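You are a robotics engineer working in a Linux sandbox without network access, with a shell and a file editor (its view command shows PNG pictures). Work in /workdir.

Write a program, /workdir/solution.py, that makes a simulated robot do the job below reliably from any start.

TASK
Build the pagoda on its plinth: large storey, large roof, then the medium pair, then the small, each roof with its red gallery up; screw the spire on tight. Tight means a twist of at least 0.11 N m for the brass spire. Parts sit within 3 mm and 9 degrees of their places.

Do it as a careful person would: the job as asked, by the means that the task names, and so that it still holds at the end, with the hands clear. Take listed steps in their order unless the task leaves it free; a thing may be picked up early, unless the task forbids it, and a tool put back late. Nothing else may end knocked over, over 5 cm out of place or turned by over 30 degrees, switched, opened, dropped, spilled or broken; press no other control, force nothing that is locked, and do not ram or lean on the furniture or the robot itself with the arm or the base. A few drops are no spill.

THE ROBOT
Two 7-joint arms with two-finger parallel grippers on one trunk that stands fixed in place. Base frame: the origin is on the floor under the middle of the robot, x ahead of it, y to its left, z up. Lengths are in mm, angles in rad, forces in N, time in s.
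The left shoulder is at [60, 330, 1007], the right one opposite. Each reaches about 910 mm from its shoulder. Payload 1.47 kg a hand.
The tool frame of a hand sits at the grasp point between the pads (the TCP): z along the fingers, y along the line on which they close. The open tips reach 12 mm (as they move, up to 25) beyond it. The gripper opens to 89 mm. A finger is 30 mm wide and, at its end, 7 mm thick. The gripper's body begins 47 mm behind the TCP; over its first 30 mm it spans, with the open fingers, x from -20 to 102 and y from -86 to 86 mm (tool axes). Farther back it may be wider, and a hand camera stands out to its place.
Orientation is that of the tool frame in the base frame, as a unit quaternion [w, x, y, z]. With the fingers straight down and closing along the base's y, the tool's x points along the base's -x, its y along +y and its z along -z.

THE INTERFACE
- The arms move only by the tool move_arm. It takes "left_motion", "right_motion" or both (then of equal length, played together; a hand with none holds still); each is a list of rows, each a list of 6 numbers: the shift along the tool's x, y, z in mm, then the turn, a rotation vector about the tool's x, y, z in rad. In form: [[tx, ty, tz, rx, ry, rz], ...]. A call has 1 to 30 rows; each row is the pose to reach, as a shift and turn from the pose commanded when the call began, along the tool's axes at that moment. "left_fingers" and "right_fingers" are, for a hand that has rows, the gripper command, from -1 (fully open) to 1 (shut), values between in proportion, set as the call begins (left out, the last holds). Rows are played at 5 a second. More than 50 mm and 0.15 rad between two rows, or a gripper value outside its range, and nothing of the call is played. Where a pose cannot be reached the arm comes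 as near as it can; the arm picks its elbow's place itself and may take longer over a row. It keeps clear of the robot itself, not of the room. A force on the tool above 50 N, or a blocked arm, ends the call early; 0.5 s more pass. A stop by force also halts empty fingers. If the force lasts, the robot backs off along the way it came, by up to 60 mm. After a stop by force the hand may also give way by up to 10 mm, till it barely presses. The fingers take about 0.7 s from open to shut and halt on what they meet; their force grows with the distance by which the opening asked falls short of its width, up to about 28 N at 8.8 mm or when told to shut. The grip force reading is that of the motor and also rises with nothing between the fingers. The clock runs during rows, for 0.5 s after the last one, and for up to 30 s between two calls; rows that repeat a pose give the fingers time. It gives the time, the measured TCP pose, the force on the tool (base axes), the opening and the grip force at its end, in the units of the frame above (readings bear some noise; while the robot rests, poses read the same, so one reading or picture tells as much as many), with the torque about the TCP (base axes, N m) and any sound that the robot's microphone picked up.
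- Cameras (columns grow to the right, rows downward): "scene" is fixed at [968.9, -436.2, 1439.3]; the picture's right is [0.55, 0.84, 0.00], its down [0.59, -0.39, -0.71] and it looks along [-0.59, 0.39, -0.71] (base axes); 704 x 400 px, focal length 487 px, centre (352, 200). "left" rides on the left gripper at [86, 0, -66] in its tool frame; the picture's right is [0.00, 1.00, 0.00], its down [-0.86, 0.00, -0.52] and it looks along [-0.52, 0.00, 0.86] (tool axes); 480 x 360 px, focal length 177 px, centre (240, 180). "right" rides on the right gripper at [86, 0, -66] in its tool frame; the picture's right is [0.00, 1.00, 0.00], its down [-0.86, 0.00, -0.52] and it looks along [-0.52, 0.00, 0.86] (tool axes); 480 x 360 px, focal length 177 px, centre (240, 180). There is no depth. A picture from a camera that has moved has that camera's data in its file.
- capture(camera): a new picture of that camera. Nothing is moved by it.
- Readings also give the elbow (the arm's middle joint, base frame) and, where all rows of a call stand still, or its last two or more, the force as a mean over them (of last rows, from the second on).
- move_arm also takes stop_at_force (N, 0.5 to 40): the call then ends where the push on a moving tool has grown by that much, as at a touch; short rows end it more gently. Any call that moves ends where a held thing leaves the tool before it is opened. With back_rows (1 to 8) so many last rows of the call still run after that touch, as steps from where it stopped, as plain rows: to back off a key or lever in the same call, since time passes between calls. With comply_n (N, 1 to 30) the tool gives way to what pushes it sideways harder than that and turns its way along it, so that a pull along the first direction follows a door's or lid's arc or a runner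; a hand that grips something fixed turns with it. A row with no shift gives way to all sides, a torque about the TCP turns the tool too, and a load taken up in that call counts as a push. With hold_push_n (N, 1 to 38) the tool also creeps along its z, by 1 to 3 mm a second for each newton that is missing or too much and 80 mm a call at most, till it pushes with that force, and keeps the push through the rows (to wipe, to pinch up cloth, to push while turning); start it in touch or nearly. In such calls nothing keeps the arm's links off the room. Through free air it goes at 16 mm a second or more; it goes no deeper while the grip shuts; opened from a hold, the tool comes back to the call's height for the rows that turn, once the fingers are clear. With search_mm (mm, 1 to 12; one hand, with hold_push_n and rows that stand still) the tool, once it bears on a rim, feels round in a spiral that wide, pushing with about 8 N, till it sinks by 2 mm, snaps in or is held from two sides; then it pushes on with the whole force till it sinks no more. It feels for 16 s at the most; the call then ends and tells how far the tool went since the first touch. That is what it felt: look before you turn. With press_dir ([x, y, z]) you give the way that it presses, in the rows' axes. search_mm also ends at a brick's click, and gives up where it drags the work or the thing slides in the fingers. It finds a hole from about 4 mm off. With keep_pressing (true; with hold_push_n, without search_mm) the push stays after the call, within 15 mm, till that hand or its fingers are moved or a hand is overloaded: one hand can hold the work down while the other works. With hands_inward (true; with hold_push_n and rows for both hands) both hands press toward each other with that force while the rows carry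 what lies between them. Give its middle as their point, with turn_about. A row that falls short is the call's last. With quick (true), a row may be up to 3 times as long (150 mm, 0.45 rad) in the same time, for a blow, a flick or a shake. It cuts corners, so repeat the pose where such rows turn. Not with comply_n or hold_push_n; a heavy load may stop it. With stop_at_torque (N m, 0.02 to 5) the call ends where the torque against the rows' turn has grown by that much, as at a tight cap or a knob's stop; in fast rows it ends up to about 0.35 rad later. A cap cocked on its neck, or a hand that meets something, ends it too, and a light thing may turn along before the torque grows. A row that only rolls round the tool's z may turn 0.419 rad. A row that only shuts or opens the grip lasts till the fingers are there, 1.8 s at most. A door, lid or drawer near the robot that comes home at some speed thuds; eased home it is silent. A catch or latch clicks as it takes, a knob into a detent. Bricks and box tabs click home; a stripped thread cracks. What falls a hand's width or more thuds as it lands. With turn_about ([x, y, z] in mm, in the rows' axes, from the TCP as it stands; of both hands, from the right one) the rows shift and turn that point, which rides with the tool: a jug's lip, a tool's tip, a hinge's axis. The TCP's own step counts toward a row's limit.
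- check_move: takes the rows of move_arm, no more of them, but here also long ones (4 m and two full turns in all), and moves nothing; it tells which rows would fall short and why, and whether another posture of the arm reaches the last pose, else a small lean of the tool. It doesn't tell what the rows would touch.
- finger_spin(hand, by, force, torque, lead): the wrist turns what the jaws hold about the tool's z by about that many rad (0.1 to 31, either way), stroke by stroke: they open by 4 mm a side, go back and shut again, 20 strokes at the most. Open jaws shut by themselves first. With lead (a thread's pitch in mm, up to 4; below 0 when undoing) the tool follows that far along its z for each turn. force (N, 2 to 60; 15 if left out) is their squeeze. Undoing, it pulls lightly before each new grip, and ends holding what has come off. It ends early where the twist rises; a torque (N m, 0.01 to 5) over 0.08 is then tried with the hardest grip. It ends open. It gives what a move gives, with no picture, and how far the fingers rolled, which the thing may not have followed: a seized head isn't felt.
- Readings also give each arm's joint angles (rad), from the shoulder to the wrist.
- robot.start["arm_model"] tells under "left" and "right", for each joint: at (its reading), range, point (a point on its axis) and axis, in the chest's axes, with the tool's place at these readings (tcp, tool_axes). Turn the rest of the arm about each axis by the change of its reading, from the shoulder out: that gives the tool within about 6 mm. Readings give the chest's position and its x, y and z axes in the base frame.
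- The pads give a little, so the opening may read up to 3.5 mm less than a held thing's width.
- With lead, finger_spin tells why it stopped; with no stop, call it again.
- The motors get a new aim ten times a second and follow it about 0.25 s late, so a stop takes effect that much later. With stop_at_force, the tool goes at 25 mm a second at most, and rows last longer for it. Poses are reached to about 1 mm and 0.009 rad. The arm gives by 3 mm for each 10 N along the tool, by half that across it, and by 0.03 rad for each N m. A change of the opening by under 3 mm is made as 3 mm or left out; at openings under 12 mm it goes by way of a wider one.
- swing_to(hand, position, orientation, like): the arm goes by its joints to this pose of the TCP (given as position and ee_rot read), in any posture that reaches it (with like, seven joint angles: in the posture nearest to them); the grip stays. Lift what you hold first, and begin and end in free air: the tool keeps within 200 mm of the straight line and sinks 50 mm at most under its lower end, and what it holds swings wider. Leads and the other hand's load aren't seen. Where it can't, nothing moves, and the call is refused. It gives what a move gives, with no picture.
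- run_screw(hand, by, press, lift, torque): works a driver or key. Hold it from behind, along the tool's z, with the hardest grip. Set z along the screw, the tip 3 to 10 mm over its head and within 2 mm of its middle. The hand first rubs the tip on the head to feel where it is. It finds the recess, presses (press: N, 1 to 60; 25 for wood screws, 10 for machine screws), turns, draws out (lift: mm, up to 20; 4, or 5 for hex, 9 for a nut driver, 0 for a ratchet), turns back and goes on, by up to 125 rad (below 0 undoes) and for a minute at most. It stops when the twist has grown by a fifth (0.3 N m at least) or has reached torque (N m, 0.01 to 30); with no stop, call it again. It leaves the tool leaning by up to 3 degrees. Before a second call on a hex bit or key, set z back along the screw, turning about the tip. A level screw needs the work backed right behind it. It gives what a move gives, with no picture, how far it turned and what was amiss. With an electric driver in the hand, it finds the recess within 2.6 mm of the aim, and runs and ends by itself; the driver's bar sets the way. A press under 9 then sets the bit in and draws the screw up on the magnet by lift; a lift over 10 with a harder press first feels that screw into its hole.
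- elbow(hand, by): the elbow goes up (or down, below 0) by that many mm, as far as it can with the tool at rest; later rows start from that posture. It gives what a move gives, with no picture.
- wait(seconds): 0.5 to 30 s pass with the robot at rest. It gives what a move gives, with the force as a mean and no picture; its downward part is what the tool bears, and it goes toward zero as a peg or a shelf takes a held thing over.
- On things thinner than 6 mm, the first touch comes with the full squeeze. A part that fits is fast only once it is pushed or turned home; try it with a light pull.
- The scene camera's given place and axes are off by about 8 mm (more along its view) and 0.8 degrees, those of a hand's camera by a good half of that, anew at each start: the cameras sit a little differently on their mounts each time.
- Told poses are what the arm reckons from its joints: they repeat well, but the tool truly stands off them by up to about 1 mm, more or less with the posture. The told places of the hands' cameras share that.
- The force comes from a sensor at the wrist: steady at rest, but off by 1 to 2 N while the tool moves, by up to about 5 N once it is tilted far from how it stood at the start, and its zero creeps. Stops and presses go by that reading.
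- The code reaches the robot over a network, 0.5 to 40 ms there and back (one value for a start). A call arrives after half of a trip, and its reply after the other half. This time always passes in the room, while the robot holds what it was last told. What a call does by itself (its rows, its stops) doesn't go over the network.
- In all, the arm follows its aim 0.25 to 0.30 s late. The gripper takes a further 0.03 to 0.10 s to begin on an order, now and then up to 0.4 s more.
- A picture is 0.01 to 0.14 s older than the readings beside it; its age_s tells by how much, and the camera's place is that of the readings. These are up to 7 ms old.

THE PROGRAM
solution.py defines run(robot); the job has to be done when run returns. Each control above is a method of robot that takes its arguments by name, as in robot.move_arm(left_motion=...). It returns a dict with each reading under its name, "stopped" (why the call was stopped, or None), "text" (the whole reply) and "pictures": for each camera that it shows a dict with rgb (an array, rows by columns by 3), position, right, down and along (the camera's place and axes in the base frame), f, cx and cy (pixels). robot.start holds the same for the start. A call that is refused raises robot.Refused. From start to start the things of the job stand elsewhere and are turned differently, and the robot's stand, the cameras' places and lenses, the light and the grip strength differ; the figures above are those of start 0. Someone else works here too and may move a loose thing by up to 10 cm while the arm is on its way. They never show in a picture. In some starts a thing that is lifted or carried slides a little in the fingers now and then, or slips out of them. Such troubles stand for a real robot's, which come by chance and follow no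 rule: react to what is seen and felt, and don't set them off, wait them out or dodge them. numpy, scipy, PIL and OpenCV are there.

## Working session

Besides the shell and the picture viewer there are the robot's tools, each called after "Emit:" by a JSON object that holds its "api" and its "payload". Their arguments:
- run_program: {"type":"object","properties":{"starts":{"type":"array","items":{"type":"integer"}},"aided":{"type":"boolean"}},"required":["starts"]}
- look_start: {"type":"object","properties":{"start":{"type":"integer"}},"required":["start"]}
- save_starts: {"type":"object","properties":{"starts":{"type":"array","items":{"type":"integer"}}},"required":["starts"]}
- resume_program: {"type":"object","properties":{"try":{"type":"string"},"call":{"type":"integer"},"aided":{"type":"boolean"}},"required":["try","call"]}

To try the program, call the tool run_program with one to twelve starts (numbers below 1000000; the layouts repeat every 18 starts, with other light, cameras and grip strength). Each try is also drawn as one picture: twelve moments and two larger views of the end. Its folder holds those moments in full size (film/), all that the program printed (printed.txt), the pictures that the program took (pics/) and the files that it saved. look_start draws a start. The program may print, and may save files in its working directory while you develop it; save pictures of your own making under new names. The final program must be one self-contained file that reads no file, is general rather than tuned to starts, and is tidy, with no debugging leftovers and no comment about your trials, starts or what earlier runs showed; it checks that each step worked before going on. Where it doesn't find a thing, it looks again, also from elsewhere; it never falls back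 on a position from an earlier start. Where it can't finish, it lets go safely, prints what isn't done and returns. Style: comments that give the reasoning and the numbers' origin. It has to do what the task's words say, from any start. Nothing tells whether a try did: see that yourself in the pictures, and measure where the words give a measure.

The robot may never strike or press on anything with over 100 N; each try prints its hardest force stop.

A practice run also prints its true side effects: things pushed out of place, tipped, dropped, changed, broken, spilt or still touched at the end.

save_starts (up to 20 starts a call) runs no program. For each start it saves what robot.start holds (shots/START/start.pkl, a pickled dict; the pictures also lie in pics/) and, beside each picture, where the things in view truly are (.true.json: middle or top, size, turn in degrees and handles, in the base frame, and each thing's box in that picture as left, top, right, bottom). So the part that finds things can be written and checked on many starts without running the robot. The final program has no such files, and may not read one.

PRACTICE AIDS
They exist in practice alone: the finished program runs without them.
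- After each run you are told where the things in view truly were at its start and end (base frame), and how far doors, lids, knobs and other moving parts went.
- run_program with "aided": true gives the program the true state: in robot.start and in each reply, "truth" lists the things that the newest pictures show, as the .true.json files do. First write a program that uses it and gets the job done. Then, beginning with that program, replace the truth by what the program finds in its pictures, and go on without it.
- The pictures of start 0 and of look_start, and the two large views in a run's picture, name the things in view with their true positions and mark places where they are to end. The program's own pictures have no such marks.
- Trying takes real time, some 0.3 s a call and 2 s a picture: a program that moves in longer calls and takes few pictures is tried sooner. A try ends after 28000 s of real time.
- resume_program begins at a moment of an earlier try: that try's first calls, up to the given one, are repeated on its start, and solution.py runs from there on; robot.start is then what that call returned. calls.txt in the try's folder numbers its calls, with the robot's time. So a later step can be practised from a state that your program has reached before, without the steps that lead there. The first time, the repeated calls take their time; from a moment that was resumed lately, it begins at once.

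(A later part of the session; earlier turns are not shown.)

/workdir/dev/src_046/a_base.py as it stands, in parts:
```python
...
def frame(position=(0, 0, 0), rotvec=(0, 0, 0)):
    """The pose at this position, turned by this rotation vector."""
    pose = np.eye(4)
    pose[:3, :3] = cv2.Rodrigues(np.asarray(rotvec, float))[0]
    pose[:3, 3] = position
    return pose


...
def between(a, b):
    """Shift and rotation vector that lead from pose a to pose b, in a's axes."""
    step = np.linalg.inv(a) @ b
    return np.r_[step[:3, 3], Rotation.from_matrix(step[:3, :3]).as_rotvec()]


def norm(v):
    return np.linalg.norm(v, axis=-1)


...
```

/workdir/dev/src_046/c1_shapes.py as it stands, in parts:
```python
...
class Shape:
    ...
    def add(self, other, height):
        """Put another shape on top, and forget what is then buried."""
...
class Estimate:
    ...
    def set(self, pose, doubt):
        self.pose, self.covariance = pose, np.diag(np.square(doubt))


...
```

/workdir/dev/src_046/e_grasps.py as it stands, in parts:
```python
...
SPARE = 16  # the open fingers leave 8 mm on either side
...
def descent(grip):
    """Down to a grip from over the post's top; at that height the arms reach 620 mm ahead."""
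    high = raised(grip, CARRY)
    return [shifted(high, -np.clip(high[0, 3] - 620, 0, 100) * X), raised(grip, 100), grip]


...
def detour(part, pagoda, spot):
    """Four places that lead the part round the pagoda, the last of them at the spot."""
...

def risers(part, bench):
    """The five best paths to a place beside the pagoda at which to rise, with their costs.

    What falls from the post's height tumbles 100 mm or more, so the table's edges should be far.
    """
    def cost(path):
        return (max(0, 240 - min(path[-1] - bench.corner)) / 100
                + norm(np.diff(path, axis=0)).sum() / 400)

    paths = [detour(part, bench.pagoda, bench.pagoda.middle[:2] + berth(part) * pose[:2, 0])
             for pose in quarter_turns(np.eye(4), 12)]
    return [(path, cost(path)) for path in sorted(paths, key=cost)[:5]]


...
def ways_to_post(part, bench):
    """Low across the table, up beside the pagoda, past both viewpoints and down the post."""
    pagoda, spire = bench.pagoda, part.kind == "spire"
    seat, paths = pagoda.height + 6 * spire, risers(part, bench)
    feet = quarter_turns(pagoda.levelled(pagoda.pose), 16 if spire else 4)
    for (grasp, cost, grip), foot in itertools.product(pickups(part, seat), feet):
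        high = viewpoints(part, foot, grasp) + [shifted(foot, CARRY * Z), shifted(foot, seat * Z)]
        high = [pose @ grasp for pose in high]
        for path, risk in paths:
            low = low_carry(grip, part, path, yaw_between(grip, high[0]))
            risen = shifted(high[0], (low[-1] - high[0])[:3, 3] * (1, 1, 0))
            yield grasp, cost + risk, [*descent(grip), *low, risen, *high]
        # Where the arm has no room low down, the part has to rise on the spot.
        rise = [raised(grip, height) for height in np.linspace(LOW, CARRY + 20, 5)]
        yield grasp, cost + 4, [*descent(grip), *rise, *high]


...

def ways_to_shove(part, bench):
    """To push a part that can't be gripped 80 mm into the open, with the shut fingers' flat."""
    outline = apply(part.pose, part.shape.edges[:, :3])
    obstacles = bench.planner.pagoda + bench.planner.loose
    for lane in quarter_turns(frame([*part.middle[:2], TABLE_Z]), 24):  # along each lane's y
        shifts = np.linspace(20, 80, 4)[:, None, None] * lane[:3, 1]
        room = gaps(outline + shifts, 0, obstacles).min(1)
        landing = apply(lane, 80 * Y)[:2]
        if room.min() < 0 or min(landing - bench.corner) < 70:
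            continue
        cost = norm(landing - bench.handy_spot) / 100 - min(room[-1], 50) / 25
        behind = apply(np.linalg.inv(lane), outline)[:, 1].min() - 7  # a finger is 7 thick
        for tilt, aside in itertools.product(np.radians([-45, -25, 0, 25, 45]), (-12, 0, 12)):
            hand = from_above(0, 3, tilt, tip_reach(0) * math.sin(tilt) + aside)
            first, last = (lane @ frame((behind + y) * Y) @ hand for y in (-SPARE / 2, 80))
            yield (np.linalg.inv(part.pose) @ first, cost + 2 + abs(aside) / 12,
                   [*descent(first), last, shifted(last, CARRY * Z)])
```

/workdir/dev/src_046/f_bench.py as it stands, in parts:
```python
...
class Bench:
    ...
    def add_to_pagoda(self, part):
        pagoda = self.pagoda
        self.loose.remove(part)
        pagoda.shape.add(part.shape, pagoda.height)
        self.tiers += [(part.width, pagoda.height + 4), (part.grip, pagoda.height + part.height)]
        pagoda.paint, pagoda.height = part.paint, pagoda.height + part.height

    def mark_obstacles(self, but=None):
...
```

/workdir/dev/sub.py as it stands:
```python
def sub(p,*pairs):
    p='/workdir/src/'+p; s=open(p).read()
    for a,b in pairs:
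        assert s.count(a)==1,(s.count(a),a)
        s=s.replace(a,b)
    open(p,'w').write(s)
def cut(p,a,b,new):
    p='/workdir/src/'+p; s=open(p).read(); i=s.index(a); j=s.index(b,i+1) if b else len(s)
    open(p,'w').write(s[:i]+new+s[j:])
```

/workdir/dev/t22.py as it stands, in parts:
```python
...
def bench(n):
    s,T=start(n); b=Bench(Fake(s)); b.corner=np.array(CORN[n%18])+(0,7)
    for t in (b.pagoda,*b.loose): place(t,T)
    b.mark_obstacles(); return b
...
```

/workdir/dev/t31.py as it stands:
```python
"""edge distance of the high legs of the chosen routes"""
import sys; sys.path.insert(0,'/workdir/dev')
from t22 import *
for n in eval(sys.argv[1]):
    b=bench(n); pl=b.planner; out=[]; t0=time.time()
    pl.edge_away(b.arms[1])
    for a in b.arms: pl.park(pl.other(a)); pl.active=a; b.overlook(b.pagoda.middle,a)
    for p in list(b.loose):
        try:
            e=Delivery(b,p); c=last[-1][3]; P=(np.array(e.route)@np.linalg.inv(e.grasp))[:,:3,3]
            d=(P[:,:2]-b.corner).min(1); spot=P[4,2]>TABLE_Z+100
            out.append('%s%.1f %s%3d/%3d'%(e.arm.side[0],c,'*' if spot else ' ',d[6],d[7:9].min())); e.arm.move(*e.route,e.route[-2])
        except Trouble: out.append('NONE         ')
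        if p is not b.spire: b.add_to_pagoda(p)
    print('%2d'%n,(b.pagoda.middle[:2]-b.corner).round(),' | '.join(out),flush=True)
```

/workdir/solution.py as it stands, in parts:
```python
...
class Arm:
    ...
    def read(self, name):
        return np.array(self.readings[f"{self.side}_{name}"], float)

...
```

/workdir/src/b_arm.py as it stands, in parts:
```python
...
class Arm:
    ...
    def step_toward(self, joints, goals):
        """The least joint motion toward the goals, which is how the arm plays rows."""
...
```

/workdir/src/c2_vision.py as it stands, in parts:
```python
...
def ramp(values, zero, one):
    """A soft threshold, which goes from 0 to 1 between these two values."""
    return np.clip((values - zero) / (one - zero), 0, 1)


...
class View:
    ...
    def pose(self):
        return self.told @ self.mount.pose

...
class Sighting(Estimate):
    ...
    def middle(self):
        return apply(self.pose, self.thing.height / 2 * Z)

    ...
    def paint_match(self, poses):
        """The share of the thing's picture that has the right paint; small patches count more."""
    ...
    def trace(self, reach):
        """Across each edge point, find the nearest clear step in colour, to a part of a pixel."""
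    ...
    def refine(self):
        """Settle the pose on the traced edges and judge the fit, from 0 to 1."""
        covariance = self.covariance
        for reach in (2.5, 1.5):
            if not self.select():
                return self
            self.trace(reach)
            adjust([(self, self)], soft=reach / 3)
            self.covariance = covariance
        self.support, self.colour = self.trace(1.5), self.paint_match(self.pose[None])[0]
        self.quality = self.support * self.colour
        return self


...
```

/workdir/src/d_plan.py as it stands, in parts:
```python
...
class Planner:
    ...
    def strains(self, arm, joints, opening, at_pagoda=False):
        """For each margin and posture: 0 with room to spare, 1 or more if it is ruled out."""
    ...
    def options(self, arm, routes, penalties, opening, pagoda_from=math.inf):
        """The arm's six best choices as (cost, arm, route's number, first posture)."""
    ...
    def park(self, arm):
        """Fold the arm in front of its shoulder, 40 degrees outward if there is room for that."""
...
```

```bash
cd /workdir && python3 - <<'PY'
import sys; sys.path.insert(0,'dev')
from sub import sub,cut
cut('e_grasps.py','def risers(part, bench):','    paths = [detour(','''def edge_risk(place, bench):
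    """The cost of raising a part here: what falls from the post's height may roll over 100 mm."""
    return 3 * ramp(min(place - bench.corner), 220, 100) ** 2


def risers(part, bench):
    """The five best paths to a place beside the pagoda at which to rise, with their costs."""
    def cost(path):
        return edge_risk(path[-1], bench) + norm(np.diff(path, axis=0)).sum() / 400

''')
sub('e_grasps.py',('''        yield grasp, cost + 4, [*descent(grip), *rise, *high]
''','''        risk = 2 + edge_risk(part.middle[:2], bench)
        yield grasp, cost + risk, [*descent(grip), *rise, *high]
'''),('''scoop



def ways_to_shove''','''scoop


def ways_to_shove'''))
PY
export OMP_NUM_THREADS=1; (timeout 570 python3 dev/t31.py "[1,5,7,9,13,15,8]" > /tmp/a.txt 2>&1 &  timeout 570 python3 dev/t31.py "[0,2,4,11,12,16,17]" > /tmp/b.txt 2>&1; wait); cat /tmp/a.txt /tmp/b.txt
```

```text
 1 [202. 287.] r1.2  174/222 | r0.4  202/242 | l0.9  202/218 | r0.8  220/236 | r2.9  186/174 | r1.0  202/230 | l1.1  201/122
 5 [200. 328.] r1.5  230/171 | r1.4  187/239 | r2.7  200/216 | r0.8  213/234 | r1.0  240/171 | l0.7  200/173 | l3.3  199/119
 7 [196. 228.] r2.2  196/175 | r2.6  157/180 | r1.2  196/174 | r2.6  161/180 | r1.4  196/173 | r1.0  196/178 | r0.8  195/115
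 9 [184. 228.] r1.1  240/189 | r0.7  184/184 | r0.8  237/185 | r4.6  250/133 | r2.2  184/182 | r1.0  184/189 | l1.3  183/117
13 [205. 294.] r1.8  196/226 | l0.8  205/246 | l0.5  205/222 | l1.2  161/240 | r3.6 *192/172 | l1.0  205/234 | l1.1  204/125
15 [157. 292.] r1.6  194/174 | r1.4  227/194 | r1.5  210/170 | r1.1  225/132 | l2.8  204/127 | l0.8  218/126 | l1.4  229/ 90
 8 [189. 264.] r1.8  189/197 | r1.1  189/147 | r1.4  189/194 | r2.0  149/149 | r1.9  213/158 | r1.9  189/205 | r2.0  188/123
 0 [177. 245.] r1.3  188/194 | r0.8  247/214 | r1.1  177/190 | r3.6  178/144 | r2.0  194/186 | r1.2  177/202 | l1.4  177/146
 2 [179. 263.] r1.5  206/195 | r0.8  249/215 | l0.4  232/153 | r1.9  196/209 | r1.4  175/149 | r2.0  179/203 | r1.4  178/ 96
 4 [182. 278.] r1.2  180/201 | r0.6  182/221 | l0.9  235/154 | r2.9  211/125 | r3.5  177/153 | r1.2  182/209 | l1.5  181/108
11 [162. 290.] r1.2  162/179 | l0.7  232/199 | l1.1  215/132 | l0.9  223/193 | r2.5  202/130 | l2.0  223/139 | l1.3  234/ 95
12 [199. 298.] r1.3  185/218 | r2.6 *182/238 | r0.9  191/214 | r0.8  231/232 | l3.8  197/169 | l0.9  199/169 | l2.0  199/152
16 [181. 297.] r0.9  199/199 | r1.1  181/219 | l0.8  234/154 | l1.1  230/156 | l1.5  181/151 | l1.8  189/207 | l2.8  253/152
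17 [202. 251.] r1.9  153/222 | r0.3  202/224 | l1.0  202/174 | l1.7  184/224 | l1.9  202/174 | l1.3  202/175 | l5.4  201/122
```

```bash
cd /workdir && python3 - <<'PY'
import sys; sys.path.insert(0,'dev')
from sub import sub,cut
sub('e_grasps.py',('risk = 2 + edge_risk','risk = 3 + edge_risk'))
PY
cat > dev/t32.py <<'PY'
"""which margin limits the spire's route"""
import sys; sys.path.insert(0,'/workdir/dev')
from t22 import *
NAMES='room fing hand links hbody hlinks apart limit elbow sing mast own other fold up'.split()
for n in eval(sys.argv[1]):
    b=bench(n); pl=b.planner
    for a in b.arms: pl.park(a)
    k=int(sys.argv[2])
    for p in list(b.loose)[:k]: b.add_to_pagoda(p)
    p=b.loose[0]; b.mark_obstacles(but=p)
    G,C,R=zip(*ways_to_post(p,b)); print(n,len(R),p.middle.round(),b.pagoda.middle.round())
    for arm in b.arms:
      for cost,_,i,q in pl.options(arm,R,np.array(C),p.grip+SPARE)[:4:2]:
        q=q[None]; S=[]; q0=q
        for leg in range(len(R[i])-1):
            w=between(R[i][leg],R[i][leg+1]); s=[]
            for f in np.linspace(0,1,12):
                for _ in range(3): q,e=arm.step_toward(q,(R[i][leg]@frame(w[:3]*f,w[3:]*f))[None])
                s.append(pl.strains(arm,q,p.grip+SPARE,leg>=10)[:,0])
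            S.append(np.max(s,0))
        print('  ',arm.side,'%.1f pen %.1f'%(cost,C[i]),' '.join('%d:%s%.1f'%(l,NAMES[s.argmax()],s.max()) for l,s in enumerate(S) if s.max()>.2),q0[0],q[0])
PY
OMP_NUM_THREADS=1 python3 dev/t32.py "[5,17,16,6]" 6
```

```text
5 192 [391. 309. 769.] [578. 150. 848.]
   left 3.7 pen 0.6 0:fold0.3 1:fold0.8 2:fold0.8 3:fold0.6 7:hand0.4 [-0.49 -0.58  0.42  2.44  0.4   1.21  1.75] [ 0.35  0.58  0.58  1.98 -1.68  1.87  2.48]
   left 3.8 pen 0.6 0:fold0.3 1:fold0.8 2:fold0.8 3:fold0.7 7:hand0.4 [-0.44 -0.57  0.38  2.45  0.38  1.2   1.77] [ 0.39  0.57  0.53  1.98 -1.66  1.85  2.48]
17 192 [451. 101. 769.] [580.  23. 848.]
   left 5.2 pen 1.4 0:limit0.9 1:limit0.9 2:limit0.9 3:limit0.9 4:limit0.4 [ 0.39 -0.01  0.13  1.94  0.03  1.37 -2.94] [ 1.06  0.5  -0.11  1.99 -1.68  1.42 -0.64]
   left 5.2 pen 1.4 0:limit0.9 1:limit0.9 2:limit0.8 3:limit0.8 7:room0.9 8:room0.9 [ 0.36 -0.01  0.16  1.94  0.03  1.37 -2.94] [ 1.17  0.8  -0.24  1.53 -1.28  1.64 -0.85]
   right 7.5 pen 7.0  [ 0.47  0.43  0.45  1.42 -0.04  1.39 -1.94] [ 0.53  0.36  0.36  2.22 -2.26  1.28 -0.52]
   right 7.5 pen 7.0  [ 0.68  0.41  0.16  1.42  0.08  1.39 -2.01] [ 1.04  0.55 -0.05  1.9  -1.72  1.42 -0.68]
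16 192 [592.  -1. 769.] [559. 119. 848.]
   left 2.9 pen 1.8 1:links0.3 2:links0.3 [ 1.14  0.7  -0.97  1.26  0.72  1.41 -1.29] [ 0.34  0.82 -0.62  1.61  1.58  2.17  0.72]
   left 3.0 pen 1.3 1:links0.3 2:links0.3 6:elbow0.5 7:elbow0.5 [ 1.11  0.68 -0.91  1.26  0.67  1.39 -1.27] [ 0.31  0.81 -0.57  1.61  1.55  2.14  0.72]
6 192 [290. 179. 769.] [470. -55. 848.]
   right 3.1 pen 1.7 5:room0.4 6:room0.4 [ 1.2   0.28 -0.03  1.61 -0.16  1.24  1.5 ] [ 1.15  0.53  0.01  1.93 -1.28  1.8  -0.65]
   right 3.4 pen 1.7 5:room0.4 6:room0.4 [ 1.17  0.28  0.    1.61 -0.17  1.24  1.51] [ 1.12  0.53  0.03  1.93 -1.29  1.81 -0.64]
```

```bash
cd /workdir && grep -B8 -A14 'TROUBLE' runs/049_start148/log.txt | cut -c1-260; for r in runs/049_start1*; do echo $r $(grep -c ' stroke' $r/log.txt) $(grep -c tighten $r/log.txt) $(grep -c SLID $r/log.txt) $(grep -c poor $r/log.txt) $(grep -c lower $r/log.txt) $(grep STEADY $r/log.txt | cut -c10-60); done; grep -A1 tighten runs/049_start139/log.txt | cut -c1-250
```

```text
 30   50   calib 28 mount [ 5.95  2.7  -0.7   3.08 -6.62  0.51] [0.28 0.31 0.2 ] res [0.22 0.32 0.42]
 30   50   calib 28 mount [ 5.98  2.71 -0.7   3.15 -6.64  0.39] [0.25 0.27 0.14] res [0.22 0.32 0.41]
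 30   50 corner [ 483. -279.]
 30   50 large storey
 30   50   state 30
 30   50   plan right 75 1.42 [ 0.5   0.5  -0.06  1.32 -0.5   1.55 -1.14] 0.13
 34   62   saw large storey [0.87] res [0.18] moved [-0.6  0.1 -0.3] [-0.2 -0.   0.3]
 36   63   poor large storey [np.float64(0.26)]
 36   63 TROUBLE the large storey is not where it should be
 38   68   plan right 50 1.06 [ 0.57  0.32 -0.01  1.46  0.    1.37 -0.84] 0.0
 47   77   saw plinth [0.6  0.61 0.66 0.67] res [0.35 0.3  0.28 0.24] moved [0.1 0.1 0.1] [-0.   0.1  0.1]
 47   77   on post? large storey 0.12/0.9 [-1.  3.  0.] Y 0.16/0.9 [-10.   9.  -5.] n 0.14/0.9 [-4. -1. -4.] n 0.18/0.9 [ 4.  2. -0.] n
 47   77   find large storey [2.39 0.38](array([ 572., -230.]), np.float64(1.0)) large roof [1.66 0.35](array([649., 125.]), np.float64(1.0)) medium storey [1.1  1.07](array([624., 254.]), np.float64(1.0)) medium roof [1.81 0.66](array([ 668., -114.]), np.floa
 47   77   plan right 76 1.67 [ 0.74  0.28 -0.34  1.66 -0.47  1.41 -1.17] 0.09
 51   97   saw large storey [0.86] res [0.15] moved [-0.6  0.1 -0.1] [-0.2 -0.  -0.2]
 53   98   saw large storey [0.83] res [0.15] moved [-0.1  0.1  0.2] [-0.1  0.1 -0.4]
 55  102   grip 51.9 26.9
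 61  112   saw large storey [0.87] res [0.12] moved [ 0.2 -0.  -0.1] [ 0.  -0.4  0. ]
 61  112   saw large storey [0.86] res [0.15] moved [ 0.4 -0.  -0.2] [ 0.  -0.2  0.1]
 61  112   saw plinth [0.63 0.61] res [0.31 0.26] moved [-0.4 -0.4  0.3] [-0.1  0.1  0.4]
 64  120    lower 157 -> 156.4 [ 0.1 -0.1 -0.1]
 66  126    lower 27 -> 27.9 [0.  0.2 0. ]
 67  129    lower 19 -> 21.5 [0.1 0.  0.7]
runs/049_start138 19 1 0 0 19 STEADY 68.1 [-2.3 8.1 2.4]
runs/049_start139 19 1 0 0 19 STEADY 68.0 [-0.7 0.4 -0.4]
runs/049_start140 19 1 3 0 18 STEADY 68.0 [ 0.2 -2.6 -0.2]
runs/049_start141 18 1 2 1 18 STEADY 67.9 [-0.1 -0.6 -1.3]
runs/049_start142 19 1 2 0 21 STEADY 68.1 [0. 0.1 0.5]
runs/049_start143 0 0 4 24 18
runs/049_start144 19 1 0 0 20 STEADY 67.9 [0.1 1.4 1.4]
runs/049_start145 19 1 0 0 18 STEADY 68.0 [-0.1 -0.2 -0.3]
runs/049_start146 19 1 1 0 20 STEADY 68.0 [2.2 0. 0. ]
runs/049_start147 19 1 0 0 20 STEADY 68.0 [0.3 0.1 0.2]
runs/049_start148 19 1 0 1 18 STEADY 68.0 [-0.5 0.5 -1. ]
runs/049_start149 19 1 0 0 18 STEADY 68.1 [-0.3 -1.3 0.7]
331  590   tighten 25.6 [0.   0.24 0.26] 
   push [0.23 0.13 0.67] fz 0.3
```

```bash
cd /workdir && grep -n "support\|\.colour" src/*.py | cut -c1-160; python3 - <<'PY'
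import sys; sys.path.insert(0,'dev')
from sub import sub,cut
sub('c2_vision.py',('''        self.support, self.colour = self.trace(1.5), self.paint_match(self.pose[None])[0]
        self.quality = self.support * self.colour
''','''        self.quality = self.trace(1.5) * self.paint_match(self.pose[None])[0]
'''))
PY
./build.sh final; awk 'length>100 {print FNR}' solution.py; python3 -m pyflakes solution.py 2>&1 | head; python3 - <<'PY'
import ast,collections,re
s=open('/workdir/solution.py').read(); t=ast.parse(s)
use=collections.Counter(); defs=set()
for n in ast.walk(t):
    if isinstance(n,ast.Name): (use.update([n.id]) if isinstance(n.ctx,ast.Load) else defs.add(n.id))
    elif isinstance(n,ast.Attribute): (use.update([n.attr]) if isinstance(n.ctx,ast.Load) else defs.add(n.attr))
    elif isinstance(n,(ast.FunctionDef,ast.ClassDef)): defs.add(n.name)
    elif isinstance(n,ast.arg): defs.add(n.arg)
import builtins
print('unused',[d for d in defs if not use[d]])
print('undefined',{n.id for n in ast.walk(t) if isinstance(n,ast.Name) and n.id not in defs and not hasattr(builtins,n.id)})
print(re.findall(r'.*(?:DBG|log\(|trial|start \d|run \d|open\().*',s))
PY
sed -n 1,90p src/c1_shapes.py
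```

```text
src/c2_vision.py:241:        self.support, self.colour = self.trace(1.5), self.paint_match(self.pose[None])[0]
src/c2_vision.py:242:        self.quality = self.support * self.colour
2048 solution.py
python3.13: No module named pyflakes
unused ['_']
undefined {'cv2', 'np', 'block_diag', 'collections', 'linear_sum_assignment', 'refusal', 'contextlib', 'math', 'itertools', 'Rotation'}
['        red, green, blue = np.log(blur(self.rgb, 0.7) + 8).transpose(2, 0, 1)']
# ---- The things. Sizes in mm, measured in close pictures and between the fingers.

RED, TILE, STONE, BRASS, WINDOW, WOOD = range(6)
HOLE = 10.3  # the post is 10 square
BEVEL = 0.4  # rounded edges make a block look this much narrower


def spaced(length, pitch, least=1):
    """Shares from 0 to 1 that divide a length evenly, ends left out."""
    count = max(least, round(length / pitch))
    return (np.arange(count)[:, None] + 0.5) / count


class Shape:
    """What a thing looks like: painted spots, points on its edges, and solids that hide."""

    def __init__(self):
        self.solids = []  # planes of convex bodies: normal, offset
        self.spots = np.zeros((0, 7))  # place, normal times area, paint
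        self.edges = np.zeros((0, 13))  # place, tangent, both faces' normals, outline only

    def edge(self, a, b, normal, other, outline=False):
        length = norm(b - a)
        rest = np.r_[(b - a) / length, normal, other, outline]
        places = a + spaced(length, 3) * (b - a)  # 3 mm is about two pixels from above
        self.edges = np.r_[self.edges, np.c_[places, np.tile(rest, (len(places), 1))]]

    def face(self, corners, normal, paint, pitch):
        a, b, c, d = corners
        for up in spaced(norm(c + d - a - b) / 2, pitch):
            left, right = a + up * (d - a), b + up * (c - b)
            places = left + spaced(norm(right - left), pitch) * (right - left)
            rest = np.r_[normal * pitch * norm(right - left) / len(places), paint]
            self.spots = np.r_[self.spots, np.c_[places, np.tile(rest, (len(places), 1))]]

    def outline(self, corners, normal, paint=None):
        """A figure drawn on a face, and the paint inside it."""
        for a, b in zip(corners, np.roll(corners, -1, 0)):
            self.edge(a, b, normal, normal)
        places = self.spots[:, :3]
        inside = ((places > corners.min(0) - 0.1) & (places < corners.max(0) + 0.1)).all(1)
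        if paint is not None:
            self.spots[inside, 6] = paint

    def block(self, low, high, paint, sides=4, rims=(0, 1)):
        """An upright frustum between two (width, height); with many sides it is round."""
        rings = polygon(*low, sides), polygon(*high, sides)
        normals = np.cross(np.roll(rings[0], -1, 0) - rings[0], rings[1] - rings[0])
        normals /= norm(normals)[:, None]
        self.solids.append(np.r_[np.c_[normals, (normals * rings[0]).sum(1)],
                                 [[0, 0, -1, -low[1]], [0, 0, 1, high[1]]]])
        pitch = 3 + low[0] / 20
        for k, normal in enumerate(normals):
            (a, b), (d, c) = (ring[[k, (k + 1) % sides]] for ring in rings)
            self.edge(a, d, normal, normals[k - 1], sides > 4)
            if 0 in rims:
                self.edge(a, b, normal, -Z)
            if 1 in rims:
                self.edge(d, c, normal, Z)
            if paint != WOOD:
                self.face((a, b, c, d), normal, paint, pitch)
                self.face((a, b, a * Z, a * Z), -Z, paint, pitch)
                self.face((d, c, d * Z, d * Z), Z, paint, pitch)

    def add(self, other, height):
        """Put another shape on top, and forget what is then buried."""
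        self.solids += [np.c_[planes[:, :3], planes[:, 3] + height * planes[:, 2]]
                        for planes in other.solids]
        self.spots = np.r_[self.spots, other.spots + height * np.eye(7)[2]]
        self.edges = np.r_[self.edges, other.edges + height * np.eye(13)[2]]
        outside = self.spots[:, :3] + 0.5 * self.spots[:, 3:6] / norm(self.spots[:, 3:6])[:, None]
        self.spots = self.spots[~hidden(outside, outside, self.solids)]
        self.edges = self.edges[~hidden(self.edges[:, :3], self.edges[:, :3], self.solids)]
        return self


def polygon(width, height, sides):
    """Corners of a level, regular polygon that is this wide across its flats."""
    angles = (np.arange(sides) - 0.5) * 2 * math.pi / sides
    radius = width / 2 / math.cos(math.pi / sides)
    return np.c_[radius * np.cos(angles), radius * np.sin(angles), np.full(sides, height)]


def box(low, high):
    """The planes of a solid between two opposite corners."""
    return np.c_[np.r_[np.eye(3), -np.eye(3)], np.r_[high, np.negative(low)]]


def hidden(points, eye, solids, grow=-0.2):
    """Which points have a solid between them and the eye?"""
```

```bash
cd /workdir && cp solution.py dev/solution_050.py && rm -rf dev/src_050 && cp -r src dev/src_050
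```

```text
(no output)
```

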